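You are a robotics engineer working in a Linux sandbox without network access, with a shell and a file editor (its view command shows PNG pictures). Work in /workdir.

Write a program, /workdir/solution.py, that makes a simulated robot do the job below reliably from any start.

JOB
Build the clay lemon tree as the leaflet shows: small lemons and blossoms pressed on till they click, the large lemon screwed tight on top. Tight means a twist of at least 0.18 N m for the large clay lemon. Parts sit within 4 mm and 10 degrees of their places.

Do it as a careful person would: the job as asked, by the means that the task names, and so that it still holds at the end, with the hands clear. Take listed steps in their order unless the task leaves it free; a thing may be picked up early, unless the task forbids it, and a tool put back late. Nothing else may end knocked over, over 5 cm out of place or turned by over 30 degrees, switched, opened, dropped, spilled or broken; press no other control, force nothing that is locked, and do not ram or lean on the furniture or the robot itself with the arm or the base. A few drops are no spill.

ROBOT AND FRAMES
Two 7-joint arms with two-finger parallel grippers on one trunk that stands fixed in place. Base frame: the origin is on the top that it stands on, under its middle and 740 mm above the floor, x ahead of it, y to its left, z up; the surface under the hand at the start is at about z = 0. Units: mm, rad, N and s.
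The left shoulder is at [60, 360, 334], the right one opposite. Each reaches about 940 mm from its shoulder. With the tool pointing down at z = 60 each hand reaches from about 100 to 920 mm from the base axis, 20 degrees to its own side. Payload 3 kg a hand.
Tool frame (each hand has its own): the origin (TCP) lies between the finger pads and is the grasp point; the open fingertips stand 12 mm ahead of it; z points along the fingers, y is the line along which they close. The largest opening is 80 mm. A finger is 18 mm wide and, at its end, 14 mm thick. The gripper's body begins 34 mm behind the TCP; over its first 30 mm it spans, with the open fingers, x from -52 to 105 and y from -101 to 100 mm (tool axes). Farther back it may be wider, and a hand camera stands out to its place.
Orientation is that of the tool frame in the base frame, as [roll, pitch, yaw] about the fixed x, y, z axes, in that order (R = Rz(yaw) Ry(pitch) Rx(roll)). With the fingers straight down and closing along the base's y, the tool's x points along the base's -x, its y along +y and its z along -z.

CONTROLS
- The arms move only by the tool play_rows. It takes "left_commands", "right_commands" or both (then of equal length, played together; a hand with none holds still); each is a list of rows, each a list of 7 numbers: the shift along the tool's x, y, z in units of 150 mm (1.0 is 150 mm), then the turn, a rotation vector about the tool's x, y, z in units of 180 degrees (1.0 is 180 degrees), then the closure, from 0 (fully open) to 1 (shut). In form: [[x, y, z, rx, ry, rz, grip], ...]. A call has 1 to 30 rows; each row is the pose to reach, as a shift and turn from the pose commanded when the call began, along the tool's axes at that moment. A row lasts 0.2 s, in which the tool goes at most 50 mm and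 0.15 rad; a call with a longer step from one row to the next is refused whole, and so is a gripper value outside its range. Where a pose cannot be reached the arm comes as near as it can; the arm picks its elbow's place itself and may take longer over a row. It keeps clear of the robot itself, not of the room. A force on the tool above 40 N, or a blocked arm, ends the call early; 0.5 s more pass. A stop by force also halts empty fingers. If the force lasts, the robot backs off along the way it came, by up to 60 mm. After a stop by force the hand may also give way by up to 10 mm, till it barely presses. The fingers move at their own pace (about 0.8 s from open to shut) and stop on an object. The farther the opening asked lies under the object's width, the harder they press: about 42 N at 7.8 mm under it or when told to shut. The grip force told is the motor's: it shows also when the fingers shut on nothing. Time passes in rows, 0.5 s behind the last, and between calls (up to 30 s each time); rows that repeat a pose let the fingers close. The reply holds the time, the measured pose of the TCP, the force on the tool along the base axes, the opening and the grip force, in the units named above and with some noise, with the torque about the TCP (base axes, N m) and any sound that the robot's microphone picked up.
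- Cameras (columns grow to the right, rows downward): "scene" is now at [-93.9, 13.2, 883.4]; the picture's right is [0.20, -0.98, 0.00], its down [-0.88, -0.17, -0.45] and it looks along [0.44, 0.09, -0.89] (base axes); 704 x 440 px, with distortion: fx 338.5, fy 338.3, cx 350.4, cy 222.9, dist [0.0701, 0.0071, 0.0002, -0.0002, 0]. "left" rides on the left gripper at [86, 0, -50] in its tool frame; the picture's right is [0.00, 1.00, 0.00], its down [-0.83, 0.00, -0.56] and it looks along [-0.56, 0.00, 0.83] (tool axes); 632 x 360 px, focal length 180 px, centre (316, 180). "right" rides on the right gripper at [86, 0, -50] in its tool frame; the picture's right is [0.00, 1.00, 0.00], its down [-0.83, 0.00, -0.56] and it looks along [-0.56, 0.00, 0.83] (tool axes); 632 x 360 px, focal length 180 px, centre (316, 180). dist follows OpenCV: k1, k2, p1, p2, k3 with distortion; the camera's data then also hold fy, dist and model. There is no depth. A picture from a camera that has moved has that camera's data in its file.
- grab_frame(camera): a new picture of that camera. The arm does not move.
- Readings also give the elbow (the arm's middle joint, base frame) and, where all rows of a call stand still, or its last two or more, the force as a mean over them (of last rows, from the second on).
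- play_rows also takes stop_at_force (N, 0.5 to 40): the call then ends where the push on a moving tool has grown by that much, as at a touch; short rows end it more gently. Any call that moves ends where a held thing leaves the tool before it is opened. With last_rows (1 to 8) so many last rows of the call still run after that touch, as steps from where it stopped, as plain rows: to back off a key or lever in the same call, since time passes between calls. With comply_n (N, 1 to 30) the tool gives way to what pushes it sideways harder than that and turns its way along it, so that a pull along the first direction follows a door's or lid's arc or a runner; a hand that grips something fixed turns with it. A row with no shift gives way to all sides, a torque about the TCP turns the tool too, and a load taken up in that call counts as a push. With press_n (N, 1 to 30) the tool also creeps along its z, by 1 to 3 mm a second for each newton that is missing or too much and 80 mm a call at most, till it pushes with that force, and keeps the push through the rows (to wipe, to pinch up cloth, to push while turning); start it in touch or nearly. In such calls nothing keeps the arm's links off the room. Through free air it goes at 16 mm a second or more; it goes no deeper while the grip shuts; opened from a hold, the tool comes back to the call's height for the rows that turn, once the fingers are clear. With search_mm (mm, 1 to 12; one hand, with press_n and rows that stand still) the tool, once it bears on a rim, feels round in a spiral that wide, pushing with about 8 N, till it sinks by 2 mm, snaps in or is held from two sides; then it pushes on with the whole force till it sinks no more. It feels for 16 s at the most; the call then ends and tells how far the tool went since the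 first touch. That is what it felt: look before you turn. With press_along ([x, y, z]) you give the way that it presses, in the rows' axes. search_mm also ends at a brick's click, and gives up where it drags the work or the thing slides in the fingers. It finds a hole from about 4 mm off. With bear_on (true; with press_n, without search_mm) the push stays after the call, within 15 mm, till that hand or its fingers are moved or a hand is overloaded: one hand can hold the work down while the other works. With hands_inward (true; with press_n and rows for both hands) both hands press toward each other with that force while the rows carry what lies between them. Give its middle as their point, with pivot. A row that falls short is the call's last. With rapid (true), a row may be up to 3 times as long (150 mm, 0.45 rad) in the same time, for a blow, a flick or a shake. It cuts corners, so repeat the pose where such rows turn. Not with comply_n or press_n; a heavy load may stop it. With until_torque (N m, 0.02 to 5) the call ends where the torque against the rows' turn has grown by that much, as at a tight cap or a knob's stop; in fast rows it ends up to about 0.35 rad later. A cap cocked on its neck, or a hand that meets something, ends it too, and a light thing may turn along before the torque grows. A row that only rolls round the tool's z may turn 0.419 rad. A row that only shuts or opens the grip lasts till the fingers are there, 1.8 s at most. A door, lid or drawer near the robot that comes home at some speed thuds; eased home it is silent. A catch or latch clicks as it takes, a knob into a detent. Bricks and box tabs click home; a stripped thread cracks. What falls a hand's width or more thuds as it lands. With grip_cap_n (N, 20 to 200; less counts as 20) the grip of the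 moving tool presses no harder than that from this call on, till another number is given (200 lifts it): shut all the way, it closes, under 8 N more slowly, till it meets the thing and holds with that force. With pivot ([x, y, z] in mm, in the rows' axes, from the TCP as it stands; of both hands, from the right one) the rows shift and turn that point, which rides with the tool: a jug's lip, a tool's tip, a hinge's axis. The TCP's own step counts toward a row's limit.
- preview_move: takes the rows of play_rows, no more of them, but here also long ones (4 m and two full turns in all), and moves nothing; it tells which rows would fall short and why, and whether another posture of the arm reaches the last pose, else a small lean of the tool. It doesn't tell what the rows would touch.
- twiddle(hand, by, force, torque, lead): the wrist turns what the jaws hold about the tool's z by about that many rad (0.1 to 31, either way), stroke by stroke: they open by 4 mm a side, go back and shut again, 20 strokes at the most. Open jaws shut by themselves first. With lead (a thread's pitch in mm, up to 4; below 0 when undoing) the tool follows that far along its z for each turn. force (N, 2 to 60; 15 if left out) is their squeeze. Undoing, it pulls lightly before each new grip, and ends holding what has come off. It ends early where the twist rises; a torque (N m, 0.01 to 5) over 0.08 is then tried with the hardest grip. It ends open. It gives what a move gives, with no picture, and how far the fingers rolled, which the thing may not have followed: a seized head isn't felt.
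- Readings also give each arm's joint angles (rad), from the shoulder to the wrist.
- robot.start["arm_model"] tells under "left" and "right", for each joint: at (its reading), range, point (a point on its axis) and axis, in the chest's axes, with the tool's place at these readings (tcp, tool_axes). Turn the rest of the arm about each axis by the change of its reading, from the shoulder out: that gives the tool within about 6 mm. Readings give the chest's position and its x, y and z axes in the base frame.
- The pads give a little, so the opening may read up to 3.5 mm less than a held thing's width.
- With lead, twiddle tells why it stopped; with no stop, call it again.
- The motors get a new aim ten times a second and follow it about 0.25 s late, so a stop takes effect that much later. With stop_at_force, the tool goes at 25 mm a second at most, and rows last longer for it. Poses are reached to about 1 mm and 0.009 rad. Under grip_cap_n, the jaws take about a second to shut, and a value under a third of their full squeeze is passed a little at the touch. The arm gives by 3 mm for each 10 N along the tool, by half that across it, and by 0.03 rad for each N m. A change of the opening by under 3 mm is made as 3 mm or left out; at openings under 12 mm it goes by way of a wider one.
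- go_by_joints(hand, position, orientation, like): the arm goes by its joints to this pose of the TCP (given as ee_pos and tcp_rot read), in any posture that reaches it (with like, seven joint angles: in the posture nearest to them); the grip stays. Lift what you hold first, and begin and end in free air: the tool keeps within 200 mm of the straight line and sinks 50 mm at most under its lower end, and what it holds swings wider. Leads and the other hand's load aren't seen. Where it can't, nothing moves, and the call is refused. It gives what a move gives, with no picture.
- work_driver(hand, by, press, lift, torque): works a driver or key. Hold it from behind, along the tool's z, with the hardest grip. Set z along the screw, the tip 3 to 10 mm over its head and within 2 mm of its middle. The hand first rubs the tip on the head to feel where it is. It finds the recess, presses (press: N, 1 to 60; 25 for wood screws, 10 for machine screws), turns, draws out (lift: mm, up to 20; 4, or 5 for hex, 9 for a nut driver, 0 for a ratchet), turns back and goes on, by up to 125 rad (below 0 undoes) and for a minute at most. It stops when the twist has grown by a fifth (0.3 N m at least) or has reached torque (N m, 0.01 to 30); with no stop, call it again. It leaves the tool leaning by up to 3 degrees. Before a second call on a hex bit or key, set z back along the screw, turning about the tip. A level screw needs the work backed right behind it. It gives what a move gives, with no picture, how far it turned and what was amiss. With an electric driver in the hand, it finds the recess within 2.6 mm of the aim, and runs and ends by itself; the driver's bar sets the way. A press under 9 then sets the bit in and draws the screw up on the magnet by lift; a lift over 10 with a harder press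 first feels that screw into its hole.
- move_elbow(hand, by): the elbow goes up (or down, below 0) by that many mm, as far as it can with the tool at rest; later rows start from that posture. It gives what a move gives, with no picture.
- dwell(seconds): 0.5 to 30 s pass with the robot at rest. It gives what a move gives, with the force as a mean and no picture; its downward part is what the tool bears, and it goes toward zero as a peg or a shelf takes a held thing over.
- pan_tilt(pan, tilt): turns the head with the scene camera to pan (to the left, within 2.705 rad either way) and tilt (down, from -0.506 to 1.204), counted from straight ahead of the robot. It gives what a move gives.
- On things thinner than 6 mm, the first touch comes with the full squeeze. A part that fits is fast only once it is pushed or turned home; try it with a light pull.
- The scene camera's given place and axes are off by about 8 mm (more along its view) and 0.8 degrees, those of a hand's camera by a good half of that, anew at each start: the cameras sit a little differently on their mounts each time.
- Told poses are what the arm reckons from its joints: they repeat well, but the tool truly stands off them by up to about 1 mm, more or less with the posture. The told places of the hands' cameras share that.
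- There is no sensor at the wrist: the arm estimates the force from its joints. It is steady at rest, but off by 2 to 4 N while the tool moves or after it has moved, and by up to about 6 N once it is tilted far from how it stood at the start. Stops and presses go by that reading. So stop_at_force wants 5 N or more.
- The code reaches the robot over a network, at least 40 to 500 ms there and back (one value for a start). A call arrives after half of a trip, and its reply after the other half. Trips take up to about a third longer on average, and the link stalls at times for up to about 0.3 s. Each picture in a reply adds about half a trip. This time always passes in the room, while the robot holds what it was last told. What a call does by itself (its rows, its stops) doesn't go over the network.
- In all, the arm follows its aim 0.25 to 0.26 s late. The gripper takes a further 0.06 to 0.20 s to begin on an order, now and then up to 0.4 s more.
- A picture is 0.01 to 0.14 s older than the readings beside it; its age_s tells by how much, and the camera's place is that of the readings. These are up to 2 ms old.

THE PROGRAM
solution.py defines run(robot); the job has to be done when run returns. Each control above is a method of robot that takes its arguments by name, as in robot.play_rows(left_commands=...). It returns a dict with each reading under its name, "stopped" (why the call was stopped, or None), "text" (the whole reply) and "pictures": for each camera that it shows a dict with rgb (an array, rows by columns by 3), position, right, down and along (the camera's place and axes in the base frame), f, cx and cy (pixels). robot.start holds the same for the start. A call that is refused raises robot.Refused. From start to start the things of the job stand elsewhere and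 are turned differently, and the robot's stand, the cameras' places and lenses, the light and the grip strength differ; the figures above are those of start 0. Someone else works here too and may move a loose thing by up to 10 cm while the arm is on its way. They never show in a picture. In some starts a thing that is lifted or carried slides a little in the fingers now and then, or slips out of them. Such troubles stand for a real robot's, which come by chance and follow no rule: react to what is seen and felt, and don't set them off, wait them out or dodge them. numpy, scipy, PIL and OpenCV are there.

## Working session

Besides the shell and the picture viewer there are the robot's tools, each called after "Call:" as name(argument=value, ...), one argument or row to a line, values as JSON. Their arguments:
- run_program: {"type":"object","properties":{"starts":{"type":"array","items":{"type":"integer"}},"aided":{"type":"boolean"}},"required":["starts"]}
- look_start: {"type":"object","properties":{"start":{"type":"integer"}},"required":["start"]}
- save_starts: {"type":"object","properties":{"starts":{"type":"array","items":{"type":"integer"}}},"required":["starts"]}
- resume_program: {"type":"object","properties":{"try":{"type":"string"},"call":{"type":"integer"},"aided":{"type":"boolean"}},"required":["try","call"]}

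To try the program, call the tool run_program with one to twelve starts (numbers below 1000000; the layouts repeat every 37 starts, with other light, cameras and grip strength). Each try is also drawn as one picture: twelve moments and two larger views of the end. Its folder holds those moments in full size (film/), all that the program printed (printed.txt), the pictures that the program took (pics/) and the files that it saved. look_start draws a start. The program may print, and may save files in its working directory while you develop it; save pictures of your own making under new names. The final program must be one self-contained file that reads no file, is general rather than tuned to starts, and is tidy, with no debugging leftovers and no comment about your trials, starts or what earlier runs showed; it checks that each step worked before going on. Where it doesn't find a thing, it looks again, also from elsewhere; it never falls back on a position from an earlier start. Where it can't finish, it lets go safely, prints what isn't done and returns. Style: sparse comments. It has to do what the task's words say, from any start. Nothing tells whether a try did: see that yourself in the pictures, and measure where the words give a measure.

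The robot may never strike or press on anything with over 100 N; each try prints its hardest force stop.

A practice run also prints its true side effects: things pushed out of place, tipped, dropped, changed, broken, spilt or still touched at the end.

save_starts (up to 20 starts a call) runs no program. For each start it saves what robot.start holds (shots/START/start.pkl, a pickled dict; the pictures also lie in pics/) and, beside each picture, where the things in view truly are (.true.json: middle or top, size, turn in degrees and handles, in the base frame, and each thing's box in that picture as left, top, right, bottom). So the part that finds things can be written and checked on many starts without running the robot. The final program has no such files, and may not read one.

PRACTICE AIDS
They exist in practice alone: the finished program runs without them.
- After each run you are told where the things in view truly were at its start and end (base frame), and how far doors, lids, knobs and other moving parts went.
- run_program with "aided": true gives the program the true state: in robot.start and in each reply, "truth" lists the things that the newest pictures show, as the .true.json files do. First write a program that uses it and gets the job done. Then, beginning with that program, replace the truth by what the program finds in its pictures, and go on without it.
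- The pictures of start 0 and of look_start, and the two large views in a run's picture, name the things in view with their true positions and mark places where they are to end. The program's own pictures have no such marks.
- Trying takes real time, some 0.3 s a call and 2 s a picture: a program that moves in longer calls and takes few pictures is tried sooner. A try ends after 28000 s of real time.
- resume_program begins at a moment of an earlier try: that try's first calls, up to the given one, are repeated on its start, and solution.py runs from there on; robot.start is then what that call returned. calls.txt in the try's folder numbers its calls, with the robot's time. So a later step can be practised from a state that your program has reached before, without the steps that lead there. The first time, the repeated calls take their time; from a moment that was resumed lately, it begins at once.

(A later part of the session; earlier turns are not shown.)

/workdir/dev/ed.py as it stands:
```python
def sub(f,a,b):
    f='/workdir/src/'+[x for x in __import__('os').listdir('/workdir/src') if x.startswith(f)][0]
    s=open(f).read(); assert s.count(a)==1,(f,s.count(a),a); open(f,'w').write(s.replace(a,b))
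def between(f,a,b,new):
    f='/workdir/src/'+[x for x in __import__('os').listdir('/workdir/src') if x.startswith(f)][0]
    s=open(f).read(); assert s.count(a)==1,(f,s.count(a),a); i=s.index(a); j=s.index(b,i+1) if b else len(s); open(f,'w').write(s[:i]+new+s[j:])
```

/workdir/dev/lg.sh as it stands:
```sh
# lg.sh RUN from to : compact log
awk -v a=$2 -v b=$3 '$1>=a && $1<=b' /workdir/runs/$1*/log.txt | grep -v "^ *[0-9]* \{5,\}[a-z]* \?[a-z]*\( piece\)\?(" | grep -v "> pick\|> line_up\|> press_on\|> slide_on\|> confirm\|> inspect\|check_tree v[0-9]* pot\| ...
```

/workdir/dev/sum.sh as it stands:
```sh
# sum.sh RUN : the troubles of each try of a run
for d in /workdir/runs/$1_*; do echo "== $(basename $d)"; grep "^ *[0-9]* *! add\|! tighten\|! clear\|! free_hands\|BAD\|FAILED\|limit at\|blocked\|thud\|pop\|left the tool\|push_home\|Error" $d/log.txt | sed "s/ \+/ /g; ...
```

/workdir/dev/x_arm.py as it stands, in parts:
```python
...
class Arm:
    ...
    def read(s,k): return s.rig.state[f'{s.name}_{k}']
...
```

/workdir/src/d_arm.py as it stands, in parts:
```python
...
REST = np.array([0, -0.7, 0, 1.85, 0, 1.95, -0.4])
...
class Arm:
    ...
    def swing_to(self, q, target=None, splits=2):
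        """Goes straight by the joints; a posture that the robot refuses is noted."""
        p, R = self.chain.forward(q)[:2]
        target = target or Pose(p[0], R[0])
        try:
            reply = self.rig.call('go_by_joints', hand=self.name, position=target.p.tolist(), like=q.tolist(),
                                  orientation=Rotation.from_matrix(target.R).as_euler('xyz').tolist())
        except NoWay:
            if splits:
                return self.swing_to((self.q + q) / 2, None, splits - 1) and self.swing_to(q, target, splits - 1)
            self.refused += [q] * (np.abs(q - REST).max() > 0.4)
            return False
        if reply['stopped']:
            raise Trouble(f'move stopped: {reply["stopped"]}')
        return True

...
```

```bash
cd /workdir; python3 - <<'E'
exec(open('dev/ed.py').read())
sub('d',"            self.refused += [q] * (np.abs(q - REST).max() > 0.4)\n","            if np.abs(q - REST).max() > 0.4:\n                self.refused.append(q)\n")
E
for n in 1 2 4 10 12 15; do cp runs/028_start$n/v/012.pkl dev/lay/$n.pkl; done; sh dev/sum.sh 028; grep -h REFUSED runs/028_*/log.txt | tr -s ' ' | sed 's/REFUSED go_by_joints it found no way there; nothing//' | cut -c1-130
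```

```text
== 028_start1
 303 truth held err(-2.4 -0.3 -0.8) dtilt 2 BAD
 320 ! add TypeError("cant multiply sequence by non-int of type numpy.bool")
TypeError: cant multiply sequence by non-int of type numpy.bool
== 028_start10
 119 ! add TypeError("cant multiply sequence by non-int of type numpy.bool")
TypeError: cant multiply sequence by non-int of type numpy.bool
== 028_start12
 312 truth held err(1.8 0.5 1.8) dtilt 0 BAD
 403 ! add (the blossom does not lie as it did)
 515 . go_by_joints l (503.9 361.1 125.7) F (-1 2 -1) gap 79.9 stopped (left hand): the force on the tool passed its limit at 218 N 
 515 ! add (move stopped: stopped (left hand): the force on the tool passed its limit at 218 N 
 634 ! add (the blossom is not where it was)
== 028_start15
 715 . r {stop_at_force: 25} (198.4 183.7 76.6) F (2 0 -0) gap 11.7 stopped in row 4 (right hand): the held thing left the tool
 715 ! add (the large lemon did not come up)
 782 . go_by_joints r (128.2 36.1 112.8) F (1 -1 2) gap 29.1 stopped (right hand): the held thing left the tool
 782 ! line_up (move stopped: stopped (right hand): the held thing left the tool
 782 ! slide_on (move stopped: stopped (right hand): the held thing left the tool
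 782 ! add (move stopped: stopped (right hand): the held thing left the tool
 826 approach opt[right c11.5 (-29 -88 87) z(0.37 0.21 -0.91) g80] FAILED
 826 ! add (the large lemon is not where it was)
== 028_start2
 304 approach opt[left c8.1 (245 58 124) z(0.96 -0.26 0.06) g39 lean-90] FAILED
 304 ! add (the sl cannot be brought to its place in this grasp)
 394 ! add TypeError("cant multiply sequence by non-int of type numpy.bool")
TypeError: cant multiply sequence by non-int of type numpy.bool
== 028_start4
 99 ! clear_around_pot (the large lemon does not lie as it did)
 418 ! add TypeError("cant multiply sequence by non-int of type numpy.bool")
TypeError: cant multiply sequence by non-int of type numpy.bool
 315  left (0.88 -0.01 0.01 2.45 -0.05 0.73 -1.68) (0.96 0.63 0.32 2.06 -0.33 0.07 -3.20)
 317  left (0.91 0.31 0.18 2.26 -0.21 0.40 -2.43) (0.96 0.63 0.32 2.06 -0.33 0.07 -3.20)
 319  left (0.95 0.47 0.24 2.16 -0.24 0.24 -2.84) (0.96 0.63 0.32 2.06 -0.33 0.07 -3.20)
 114  left (0.62 0.47 0.72 1.98 -0.41 0.84 -1.58) (0.74 0.63 0.60 1.95 -0.52 0.72 -2.54)
 116  left (0.67 0.56 0.67 1.96 -0.48 0.78 -2.06) (0.74 0.63 0.60 1.95 -0.52 0.72 -2.54)
 118  left (0.69 0.60 0.65 1.95 -0.51 0.76 -2.29) (0.74 0.63 0.60 1.95 -0.52 0.72 -2.54)
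 237  right (0.50 0.15 0.30 2.69 2.29 -0.06 0.84) (0.71 -0.48 0.03 2.60 0.61 0.79 1.75)
 69  left (-1.96 -0.89 1.86 2.77 0.78 1.28 -0.81) (0.71 0.30 0.06 1.90 0.09 1.73 0.13)
 65  left (-2.08 -0.97 1.92 2.67 0.88 1.67 -0.67) (0.33 0.22 0.33 2.14 0.55 1.65 0.51)
 389  left (0.02 -0.70 -0.01 1.85 -0.01 1.95 -0.39) (0.56 0.96 0.97 1.72 -0.94 1.00 -0.20)
 391  left (0.28 0.13 0.49 1.78 -0.48 1.48 -0.30) (0.56 0.96 0.97 1.72 -0.94 1.00 -0.20)
 393  left (0.45 0.54 0.70 1.75 -0.70 1.24 -0.26) (0.56 0.96 0.97 1.72 -0.94 1.00 -0.20)
 413  left (0.61 0.21 0.66 1.81 0.24 1.34 0.16) (0.87 0.89 0.45 1.60 0.45 1.04 0.94)
 415  left (0.74 0.56 0.55 1.69 0.34 1.20 0.55) (0.87 0.89 0.45 1.60 0.45 1.04 0.94)
 417  left (0.80 0.72 0.50 1.65 0.40 1.11 0.75) (0.87 0.89 0.45 1.60 0.45 1.04 0.94)
```

```bash
cd /workdir; n=$(grep "> add blossom 10" runs/028_start12/log.txt | head -1 | awk '{print $1}'); sh dev/lg.sh 028_start12 $n 640 190 | grep -v genexpr
```

```text
 354 fit confirm v62 blossom(346.6 117.4 105.9) t3 s0.49 d (0.0 0.0 1.3) rot (-2.4 0.4 2.1)
 354 fit confirm v62 blossom(346.9 117.9 109.5) t5 s0.32 d (1.9 -0.4 -2.1) rot (0.2 5.1 1.2)
 354 > add blossom 10
 363 < inspect v64 blossom(145.3 -164.5 21.3) t179 s0.62 err(-0.4 -0.6 0.2) dtilt 1
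 370 < inspect v66 blossom(145.4 -164.8 21.4) t179 s0.63 err(-0.2 -0.4 0.1) dtilt 1
 374 approach opt[left c21.8 (145 -165 20) z(-0.70 -0.17 -0.70) g31 lean-135] 
 376 fit pick v67 blossom(145.4 -164.6 21.4) t179 s0.34 d (-0.1 0.1 0.0) rot (-0.3 0.2 -0.1)
 377 . l {saf: 8} (145.2 -163.7 20.7) F (1 -1 1) gap 31.3
 378 . l {grip_cap_n: 25} (145.4 -164.4 22.4) F (0 -1 10) gap 14.8
 379 > put_down left
 383 approach opt[left c20.8 (413 398 26) z(-0.41 -0.41 -0.81) g24 lean-135] 
 385 truth held err(-1.1 0.5 -0.7) dtilt -1
 385 fit hold v68 blossom(411.2 396.1 76.6) t100 s0.30 d (-1.0 -0.9 0.9) rot (0.1 0.1 0.0)
 386 . l {saf: 6} (413.6 398.4 26.5) F (1 -0 3) gap 14.8
 398 < inspect v70 blossom(413.8 397.6 15.3) t68 s0.60 err(0.1 0.2 0.7) dtilt 2
 401 approach opt[right c7.3 (399 383 28) z(0.28 0.27 -0.92) g44 lean45] 
 403 fit pick v71 blossom(413.7 397.7 15.4) t68 s0.12 d (-0.1 0.2 0.0) rot (2.0 1.9 -1.2)
 403 ! pick Trouble(the blossom does not lie as it did)
 403 ! add Trouble(the blossom does not lie as it did)
 403 > free_hands
 403 > survey
 445 fit locate_pot v83 pot(329.1 45.8 -0.2) t0 s0.53 d (-0.2 0.1 0.7) rot (-0.0 0.0 -0.0)
 509 < survey v102 (-102.0 651.0 0.0) pot(329.1 45.8 -0.2) t0 s0.53 [(0.5 0.5 1.6), (-0.6 2.9 -7.8)]
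 509 > add blossom 10
 515 . go_by_joints l (503.9 361.1 125.7) F (-1 2 -1) gap 79.9 stopped (left hand): the force on the tool passed its limit at 218 N (the readings are from after the stop)
 515 ! add Trouble(move stopped: stopped (left hand): the force on the tool passed its limit at 218 N (the readings are from after the stop); the commanded pose is now the measured one)
 515 > free_hands
 515 > survey
 558 fit locate_pot v115 pot(328.9 45.5 -0.0) t0 s0.53 d (-0.2 -0.3 0.1) rot (-0.0 0.0 -0.1)
 623 < survey v134 (-102.0 651.0 0.0) pot(328.9 45.5 -0.0) t0 s0.53 [(0.5 0.5 1.6), (-0.6 2.9 -7.8)]
 623 > add blossom 10
 634 ! add Trouble(the blossom is not where it was)
 634 > free_hands
```

```bash
cd /workdir; wc -l src/*.py dev/trace.py; ls runs | tail -20
```

```text
  154 src/a_geom.py
   47 src/b_kin.py
  126 src/c_world.py
  262 src/d_arm.py
   59 src/e_calib.py
  141 src/f_shapes.py
  143 src/g_fit.py
  171 src/h_plan.py
  178 src/i_find.py
  160 src/j_rig.py
  361 src/k_build.py
  102 dev/trace.py
 1904 total
Context 4: dev/sim.py N.. = offline planning run (kinematics only; dev/lay/N.pkl real surveys, else truth); dev/ed.py has sub()/between() edit helpers. trace.py writes ckN.pkl checkpoints.
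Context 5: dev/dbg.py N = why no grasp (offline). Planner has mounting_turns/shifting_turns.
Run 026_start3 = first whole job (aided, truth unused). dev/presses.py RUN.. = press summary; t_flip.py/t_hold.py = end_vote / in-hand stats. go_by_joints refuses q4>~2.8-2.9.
015_start0
016_start25
017_start0
018_start0
019_start0
020_start0
021_start0
022_start0
023_start0
024_start0
025_start0
026_start0
026_start3
027_start0
028_start1
028_start10
028_start12
028_start15
028_start2
028_start4
```

```bash
cd /workdir; cat src/a_geom.py src/b_kin.py src/c_world.py
```

```text
"""Builds the clay lemon tree with two arms, guided by the hand cameras."""
import contextlib
import itertools
import warnings
from dataclasses import dataclass, field, replace

import cv2
import numpy as np
from scipy import ndimage
from scipy.sparse.csgraph import dijkstra
from scipy.spatial.transform import Rotation

X, Y, Z = np.eye(3)
DOWN = np.diag([-1.0, 1.0, -1.0])
deg = np.radians
warnings.filterwarnings('ignore', 'Gimbal lock')


class Trouble(Exception):
    """A step did not work; it may be tried again."""


class NoWay(Trouble):
    """A move could not be planned; nothing was touched."""


# ---------------------------------------------------------------- geometry

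def unit(v):
    v = np.asarray(v, float)
    return v / np.maximum(np.linalg.norm(v, axis=-1, keepdims=True), 1e-12)


def norm(v):
    return np.sqrt(np.einsum('...i,...i', v, v))


def turn(v):
    return Rotation.from_rotvec(v).as_matrix()


def turn_of(R):
    return Rotation.from_matrix(R).as_rotvec()


def angle(a, b):
    return np.arccos(np.clip(unit(a) @ unit(b), -1, 1))


def heading(a):
    return np.array([np.cos(a), np.sin(a), 0.0])


def swing(a, b):
    """The shortest turn that takes direction a to b."""
    n = np.cross(a, b)
    if norm(n) < 1e-9:
        n = np.cross(a, X if abs(a[0]) < 0.9 else Y)
    return turn(unit(n) * angle(a, b))


def tool_axes(yaw, lean=0.0):
    """Fingers down, the camera towards yaw + pi; a positive lean tips the wrist towards yaw."""
    return turn(Z * yaw) @ turn(Y * lean) @ DOWN


class Pose:
    def __init__(self, p=(0, 0, 0), R=None):
        self.p = np.array(p, float)
        self.R = np.eye(3) if R is None else np.array(R, float)

    def __matmul__(self, other):
        if isinstance(other, Pose):
            return Pose(self.p + self.R @ other.p, self.R @ other.R)
        return np.asarray(other, float) @ self.R.T + self.p

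    def inv(self):
        return Pose(-self.R.T @ self.p, self.R.T)

    def moved(self, shift):
        return Pose(self.p + shift, self.R)

    def turned(self, rotvec, about=None):
        about = self.p if about is None else about
        R = turn(rotvec)
        return Pose(about + R @ (self.p - about), R @ self.R)

    @property
    def axis(self):
        return self.R[:, 2]

    @property
    def yaw(self):
        return np.arctan2(self.R[1, 0], self.R[0, 0])


def level_frame(pose):
    """The same axis and origin, spun so that y is level."""
    across = np.cross(Z, pose.axis)
    y = unit(across) if norm(across) > 0.05 else unit(Y - pose.axis * pose.axis[1])
    return Pose(pose.p, np.column_stack([np.cross(y, pose.axis), y, pose.axis]))


class View:
    """A picture with the pose of its camera (x right, y down, z along)."""

    def __init__(self, picture):
        self.rgb = np.ascontiguousarray(picture['rgb'][..., :3])
        self.f, self.centre = picture['f'], np.array([picture['cx'], picture['cy']], float) - 0.5
        if 'dist' in picture:
            K = np.array([[self.f, 0, self.centre[0]], [0, picture.get('fy', self.f), self.centre[1]], [0, 0, 1]])
            square = K.copy()
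            square[1, 1] = self.f
            self.rgb = cv2.undistort(self.rgb, K, np.array(picture['dist'], float), None, square)
        axes = np.column_stack([picture[k] for k in ('right', 'down', 'along')])
        self.told = Pose(picture['position'], Rotation.from_matrix(axes).as_matrix())
        self.smooth = cv2.GaussianBlur(self.rgb.astype(np.float32), (0, 0), 0.5)
        self.size = np.array(self.rgb.shape[1::-1])
        self.fingers, self.screens = [], []
        self.adjust(Pose(), np.ones(3))

    def adjust(self, correction, balance):
        self.pose, self.balance, self.maps = self.told @ correction, balance, {}
        self.cover = np.full(self.rgb.shape[:2], np.inf, np.float32)
        for points in self.fingers:
            self.screen(points, 0.0)
        for points in self.screens:
            self.screen(points)

    def screen(self, points, depth=None):
        """Marks what lies behind the convex body with these corners as hidden."""
        depths = self.depth(points)
        if depths.min() > 5:
            mask = np.zeros(self.cover.shape, np.uint8)
            cv2.fillConvexPoly(mask, cv2.convexHull(np.int32(np.round(self.project(points)))), 1)
            np.minimum(self.cover, depths.mean() if depth is None else depth, self.cover, where=mask > 0)

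    def depth(self, points):
        return (np.asarray(points) - self.pose.p) @ self.pose.axis

    def project(self, points):
        c = (np.asarray(points) - self.pose.p) @ self.pose.R
        return c[..., :2] / np.maximum(c[..., 2:], 1e-3) * self.f + self.centre

    def at_height(self, pixels, z):
        xy = (np.asarray(pixels, float) - self.centre) / self.f
        ray = np.concatenate([xy, np.ones_like(xy[..., :1])], -1) @ self.pose.R.T
        return self.pose.p + ray * ((z - self.pose.p[2]) / np.minimum(ray[..., 2:], -1e-3))

    def sees(self, points, pixels=None, margin=5):
        pixels = self.project(points) if pixels is None else pixels
        inside = np.all((pixels >= margin) & (pixels <= self.size - 1 - margin), -1)
        at = np.clip(pixels + 0.5, 0, self.size - 1).astype(int)
        return inside & (self.depth(points) < self.cover[at[..., 1], at[..., 0]])

# ---------------------------------------------------------------- kinematics

class Chain:
    """Forward and inverse kinematics of one arm, for many postures at once."""

    def __init__(self, model, chest):
        self.at = np.array(model['at'])
        self.low, self.high = np.array(model['range']).T
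        self.points = chest @ np.array(model['point'])
        self.axes = unit(np.array(model['axis']) @ chest.R.T)
        self.tool = chest @ Pose(model['tcp'], Rotation.from_matrix(np.array(model['tool_axes']).T).as_matrix())
        self.skew = np.array([np.cross(np.eye(3), a) for a in self.axes])

    def forward(self, q):
        """Tool places and axes, and the joints' points and axes."""
        change = np.atleast_2d(q) - self.at
        R, p = np.tile(np.eye(3), (len(change), 1, 1)), np.zeros((len(change), 3))
        points, axes = [], []
        for i, K in enumerate(self.skew):
            points.append(R @ self.points[i] + p)
            axes.append(R @ self.axes[i])
            a = change[:, i, None, None]
            R = R @ (np.eye(3) + np.sin(a) * K + (1 - np.cos(a)) * (K @ K))
            p = points[-1] - R @ self.points[i]
        return R @ self.tool.p + p, R @ self.tool.R, np.stack(points, 1), np.stack(axes, 1)

    def inverse(self, p, R, seed, steps=40):
        """Postures near the seeds that keep off the joint limits, and which of them reach their pose."""
        q = np.array(seed, float)
        low, high = self.low + 0.06, self.high - 0.06
        for step in range(steps + 1):
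            at, axes_now, points, axes = self.forward(q)
            error = np.hstack([(p - at) / 300, turn_of(R @ axes_now.transpose(0, 2, 1))])
            if step == steps:
                break
            J = np.concatenate([np.cross(axes, at[:, None] - points) / 300, axes], 2)
            inverse = J @ np.linalg.inv(J.transpose(0, 2, 1) @ J + 1e-3 * np.eye(6))
            relief = 0.4 * (np.maximum(low + 0.3 - q, 0) - np.maximum(q - high + 0.3, 0)) * (step < steps - 6)
            change = relief + np.einsum('nij,nj->ni', inverse, error - np.einsum('nij,ni->nj', J, relief))
            change *= np.minimum(1, 0.4 / np.maximum(np.abs(change).max(1, keepdims=True), 1e-9))
            q = np.clip(q + change, low, high)
        return q, norm(error) < 3e-3

    def slack(self, q):
        return np.minimum(q - self.low, self.high - q).min(-1)


# ---------------------------------------------------------------- room and clearances

BOARD_TOP, POT_HALF, POT_TOP, ROD_TOP = 9.0, 55.0, 60.0, 200.0
CORNERS = np.array(list(itertools.product((-1, 1), repeat=3)))
NO_BALLS = np.zeros((0, 4))


def balls(points, radius):
    points = np.reshape(points, (-1, 3))
    return np.column_stack([points, np.broadcast_to(radius, len(points))])


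def chain_of_balls(a, b, radius, spacing=None):
    count = int(np.ceil(norm(np.subtract(b, a)) / (spacing or radius))) + 1
    return balls(np.linspace(a, b, count), radius)


def place_balls(pose, local):
    return balls(pose @ local[:, :3], local[:, 3])


def ball_corners(ball):
    return ball[:3] + ball[3] * unit([c for c in itertools.product((-1, 0, 1), repeat=3) if any(c)])


def box_distance(points, half):
    d = [np.abs(points[..., k]) - np.asarray(half)[..., k] for k in range(3)]
    return np.sqrt(sum(np.maximum(c, 0) ** 2 for c in d)) + np.minimum(np.maximum(np.maximum(d[0], d[1]), d[2]), 0)


def hand_boxes(gap):
    """Middles, half sizes and roundings of boxes that cover a hand, in its tool frame."""
    boxes = [(-20, 20, -101, 101, -52, -34, 2), (-26, 26, -101, 101, -77, -48, 2), (-32, 32, -101, 101, -104, -72, 6),
             (-53, -26, -17, 17, -85, -47, 0), (75, 113, -15, 15, -87, -47, 12), (28, 58, -6, 6, -104, -78, 5),
             (52, 84, -6, 6, -92, -64, 5), (-11, 11, -gap / 2, gap / 2, -36, -28, 1), (-30, 30, -92, 92, -148, -100, 15), (-50, 50, -50, 50, -305, -92, 40)]
    for inner, outer, back, front, wide in ((0, 14.5, -9, 12, 9), (4, 21, -18, -7, 10), (8, 28, -36, -16, 11)):
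        boxes += [(-wide, wide, gap / 2 + inner, gap / 2 + outer, back, front, 1),
                  (-wide, wide, -gap / 2 - outer, -gap / 2 - inner, back, front, 1)]
    boxes = np.array(boxes, float)
    low, high, rounding = boxes[:, 0:6:2], boxes[:, 1:6:2], boxes[:, 6]
    return (low + high) / 2, (high - low) / 2 - rounding[:, None], rounding


def box_gaps(p, R, gap, obstacles):
    """Least distance between the hand at each pose and the balls."""
    middles, halves, rounding = map(np.float32, hand_boxes(gap))
    least = np.full(len(p), 1e3)
    local = np.float32((obstacles[None, :, :3] - p[:, None]) @ R)
    near = box_distance(local - (30, 0, -140), (90, 105, 165)) - obstacles[:, 3] < 30
    poses, which = np.nonzero(near)
    d = box_distance(local[poses, which][:, None] - middles, halves) - rounding
    np.minimum.at(least, poses, d.min(1) - obstacles[which, 3])
    return least


class Room:
    """What stands still: the tiled top with its near left corner, the walls, the leaflet, the boards and the pot."""

    def __init__(self):
        self.corner = np.array([-150.0, 650.0, 0.0])
        self.boards = []
        self.pot = None

    def floor(self, points):
        """Height of the table or of a board under these points."""
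        z = np.zeros(np.shape(points)[:-1])
        for board in self.boards:
            z[np.all(np.abs(board.pose.inv() @ points)[..., :2] < board.shape.half[:2], -1)] = BOARD_TOP
        return z

    def wall_distance(self, points):
        x, y, z = np.moveaxis(points - self.corner, -1, 0)
        window = np.hypot(np.maximum(757 - x, 0), np.maximum(195 - z, 0))
        leaflet = np.maximum.reduce([(585 - x) * 0.86 + z * 0.51, z - 270, -822 - y, y + 360])
        counter = np.maximum(-40 - y, z - 150)
        shelf = np.maximum.reduce([-80 - y, 500 - x, 330 - z])
        door = np.hypot(np.maximum(x + 90, 0), np.maximum(y + 1100, 0))
        return np.minimum.reduce([778 - x, y + 1182, window, leaflet, counter, shelf, door])

    def distance(self, points):
        d = np.minimum(self.wall_distance(points), points[..., 2])
        for board in self.boards:
            d = np.minimum(d, box_distance(board.pose.inv() @ points, board.shape.half))
        if self.pot:
            d = np.minimum(d, box_distance(self.pot.pose.inv() @ points, (POT_HALF, POT_HALF, POT_TOP)))
        return d

    def edges(self):
        """Balls along the rod, the pegs and the edges that could reach between the corners of the hand."""
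        leaflet = [chain_of_balls(self.corner + (585, y, 0), self.corner + (740, y, 262), 8, 12) for y in (-816, -366)]
        return np.vstack(leaflet + [part.balls for part in self.boards + [self.pot] if part])

    def hand_gaps(self, p, R, gap, obstacles, load=NO_BALLS):
        """Least distance of the hand, and of its load, from the room and the obstacles at each pose."""
        middles, halves, rounding = hand_boxes(gap)
        corners = balls(middles[:, None] + CORNERS * halves[:, None], np.repeat(rounding, 8))
        corners = np.vstack([corners, load])
        points = corners[:, :3] @ R.transpose(0, 2, 1) + p[:, None]
        least = np.minimum((self.distance(points) - corners[:, 3]).min(1), box_gaps(p, R, gap, obstacles))
        if len(load):
            least = np.minimum(least, ball_gaps(points[:, -len(load):], load[:, 3], obstacles))
        return least


def ball_gaps(points, radii, obstacles):
    """Least distance between each set of balls and the obstacles."""
    low, high = points.min((0, 1)) - radii.max() - 40, points.max((0, 1)) + radii.max() + 40
    obstacles = obstacles[np.all((obstacles[:, :3] + obstacles[:, 3:] > low) & (obstacles[:, :3] - obstacles[:, 3:] < high), 1)]
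    if not len(obstacles):
        return np.full(len(points), 1e3)
    squares = (points ** 2).sum(-1)[..., None] + (obstacles[:, :3] ** 2).sum(-1) - 2 * points @ obstacles[:, :3].T
    return (np.sqrt(np.maximum(squares, 0)) - radii[:, None] - obstacles[:, 3]).min((1, 2))


LINK_RADII = np.array([58] * 4 + [64] * 3 + [58] * 3 + [60, 58] + [42, 38] + [56, 54])
FOREARM = 12


def link_points(points, axes, side):
    """Middles of balls that cover the shoulder, the upper arm, the elbow, the forearm and the wrist."""
    shoulder, bend, elbow, wrist = points[:, 1], points[:, 2], points[:, 3], points[:, 5]
    upper = [shoulder + axes[:, 1] * k for k in (-72, -30, 30, 72)] + [shoulder + (bend - shoulder) * k for k in (0.35, 0.6, 0.85)]
    root = wrist - axes[:, 4] * np.einsum('ni,ni->n', wrist - elbow, axes[:, 4])[:, None]
    fore = [root + (wrist - root) * k - axes[:, 5] * side * out for k, out in ((0.2, 0), (0.42, 8), (0.62, 50), (0.8, 82), (1, 0), (1, 76))]
    return np.stack(upper + [elbow + axes[:, 3] * k for k in (-54, 0, 54)] + fore, 1)
```

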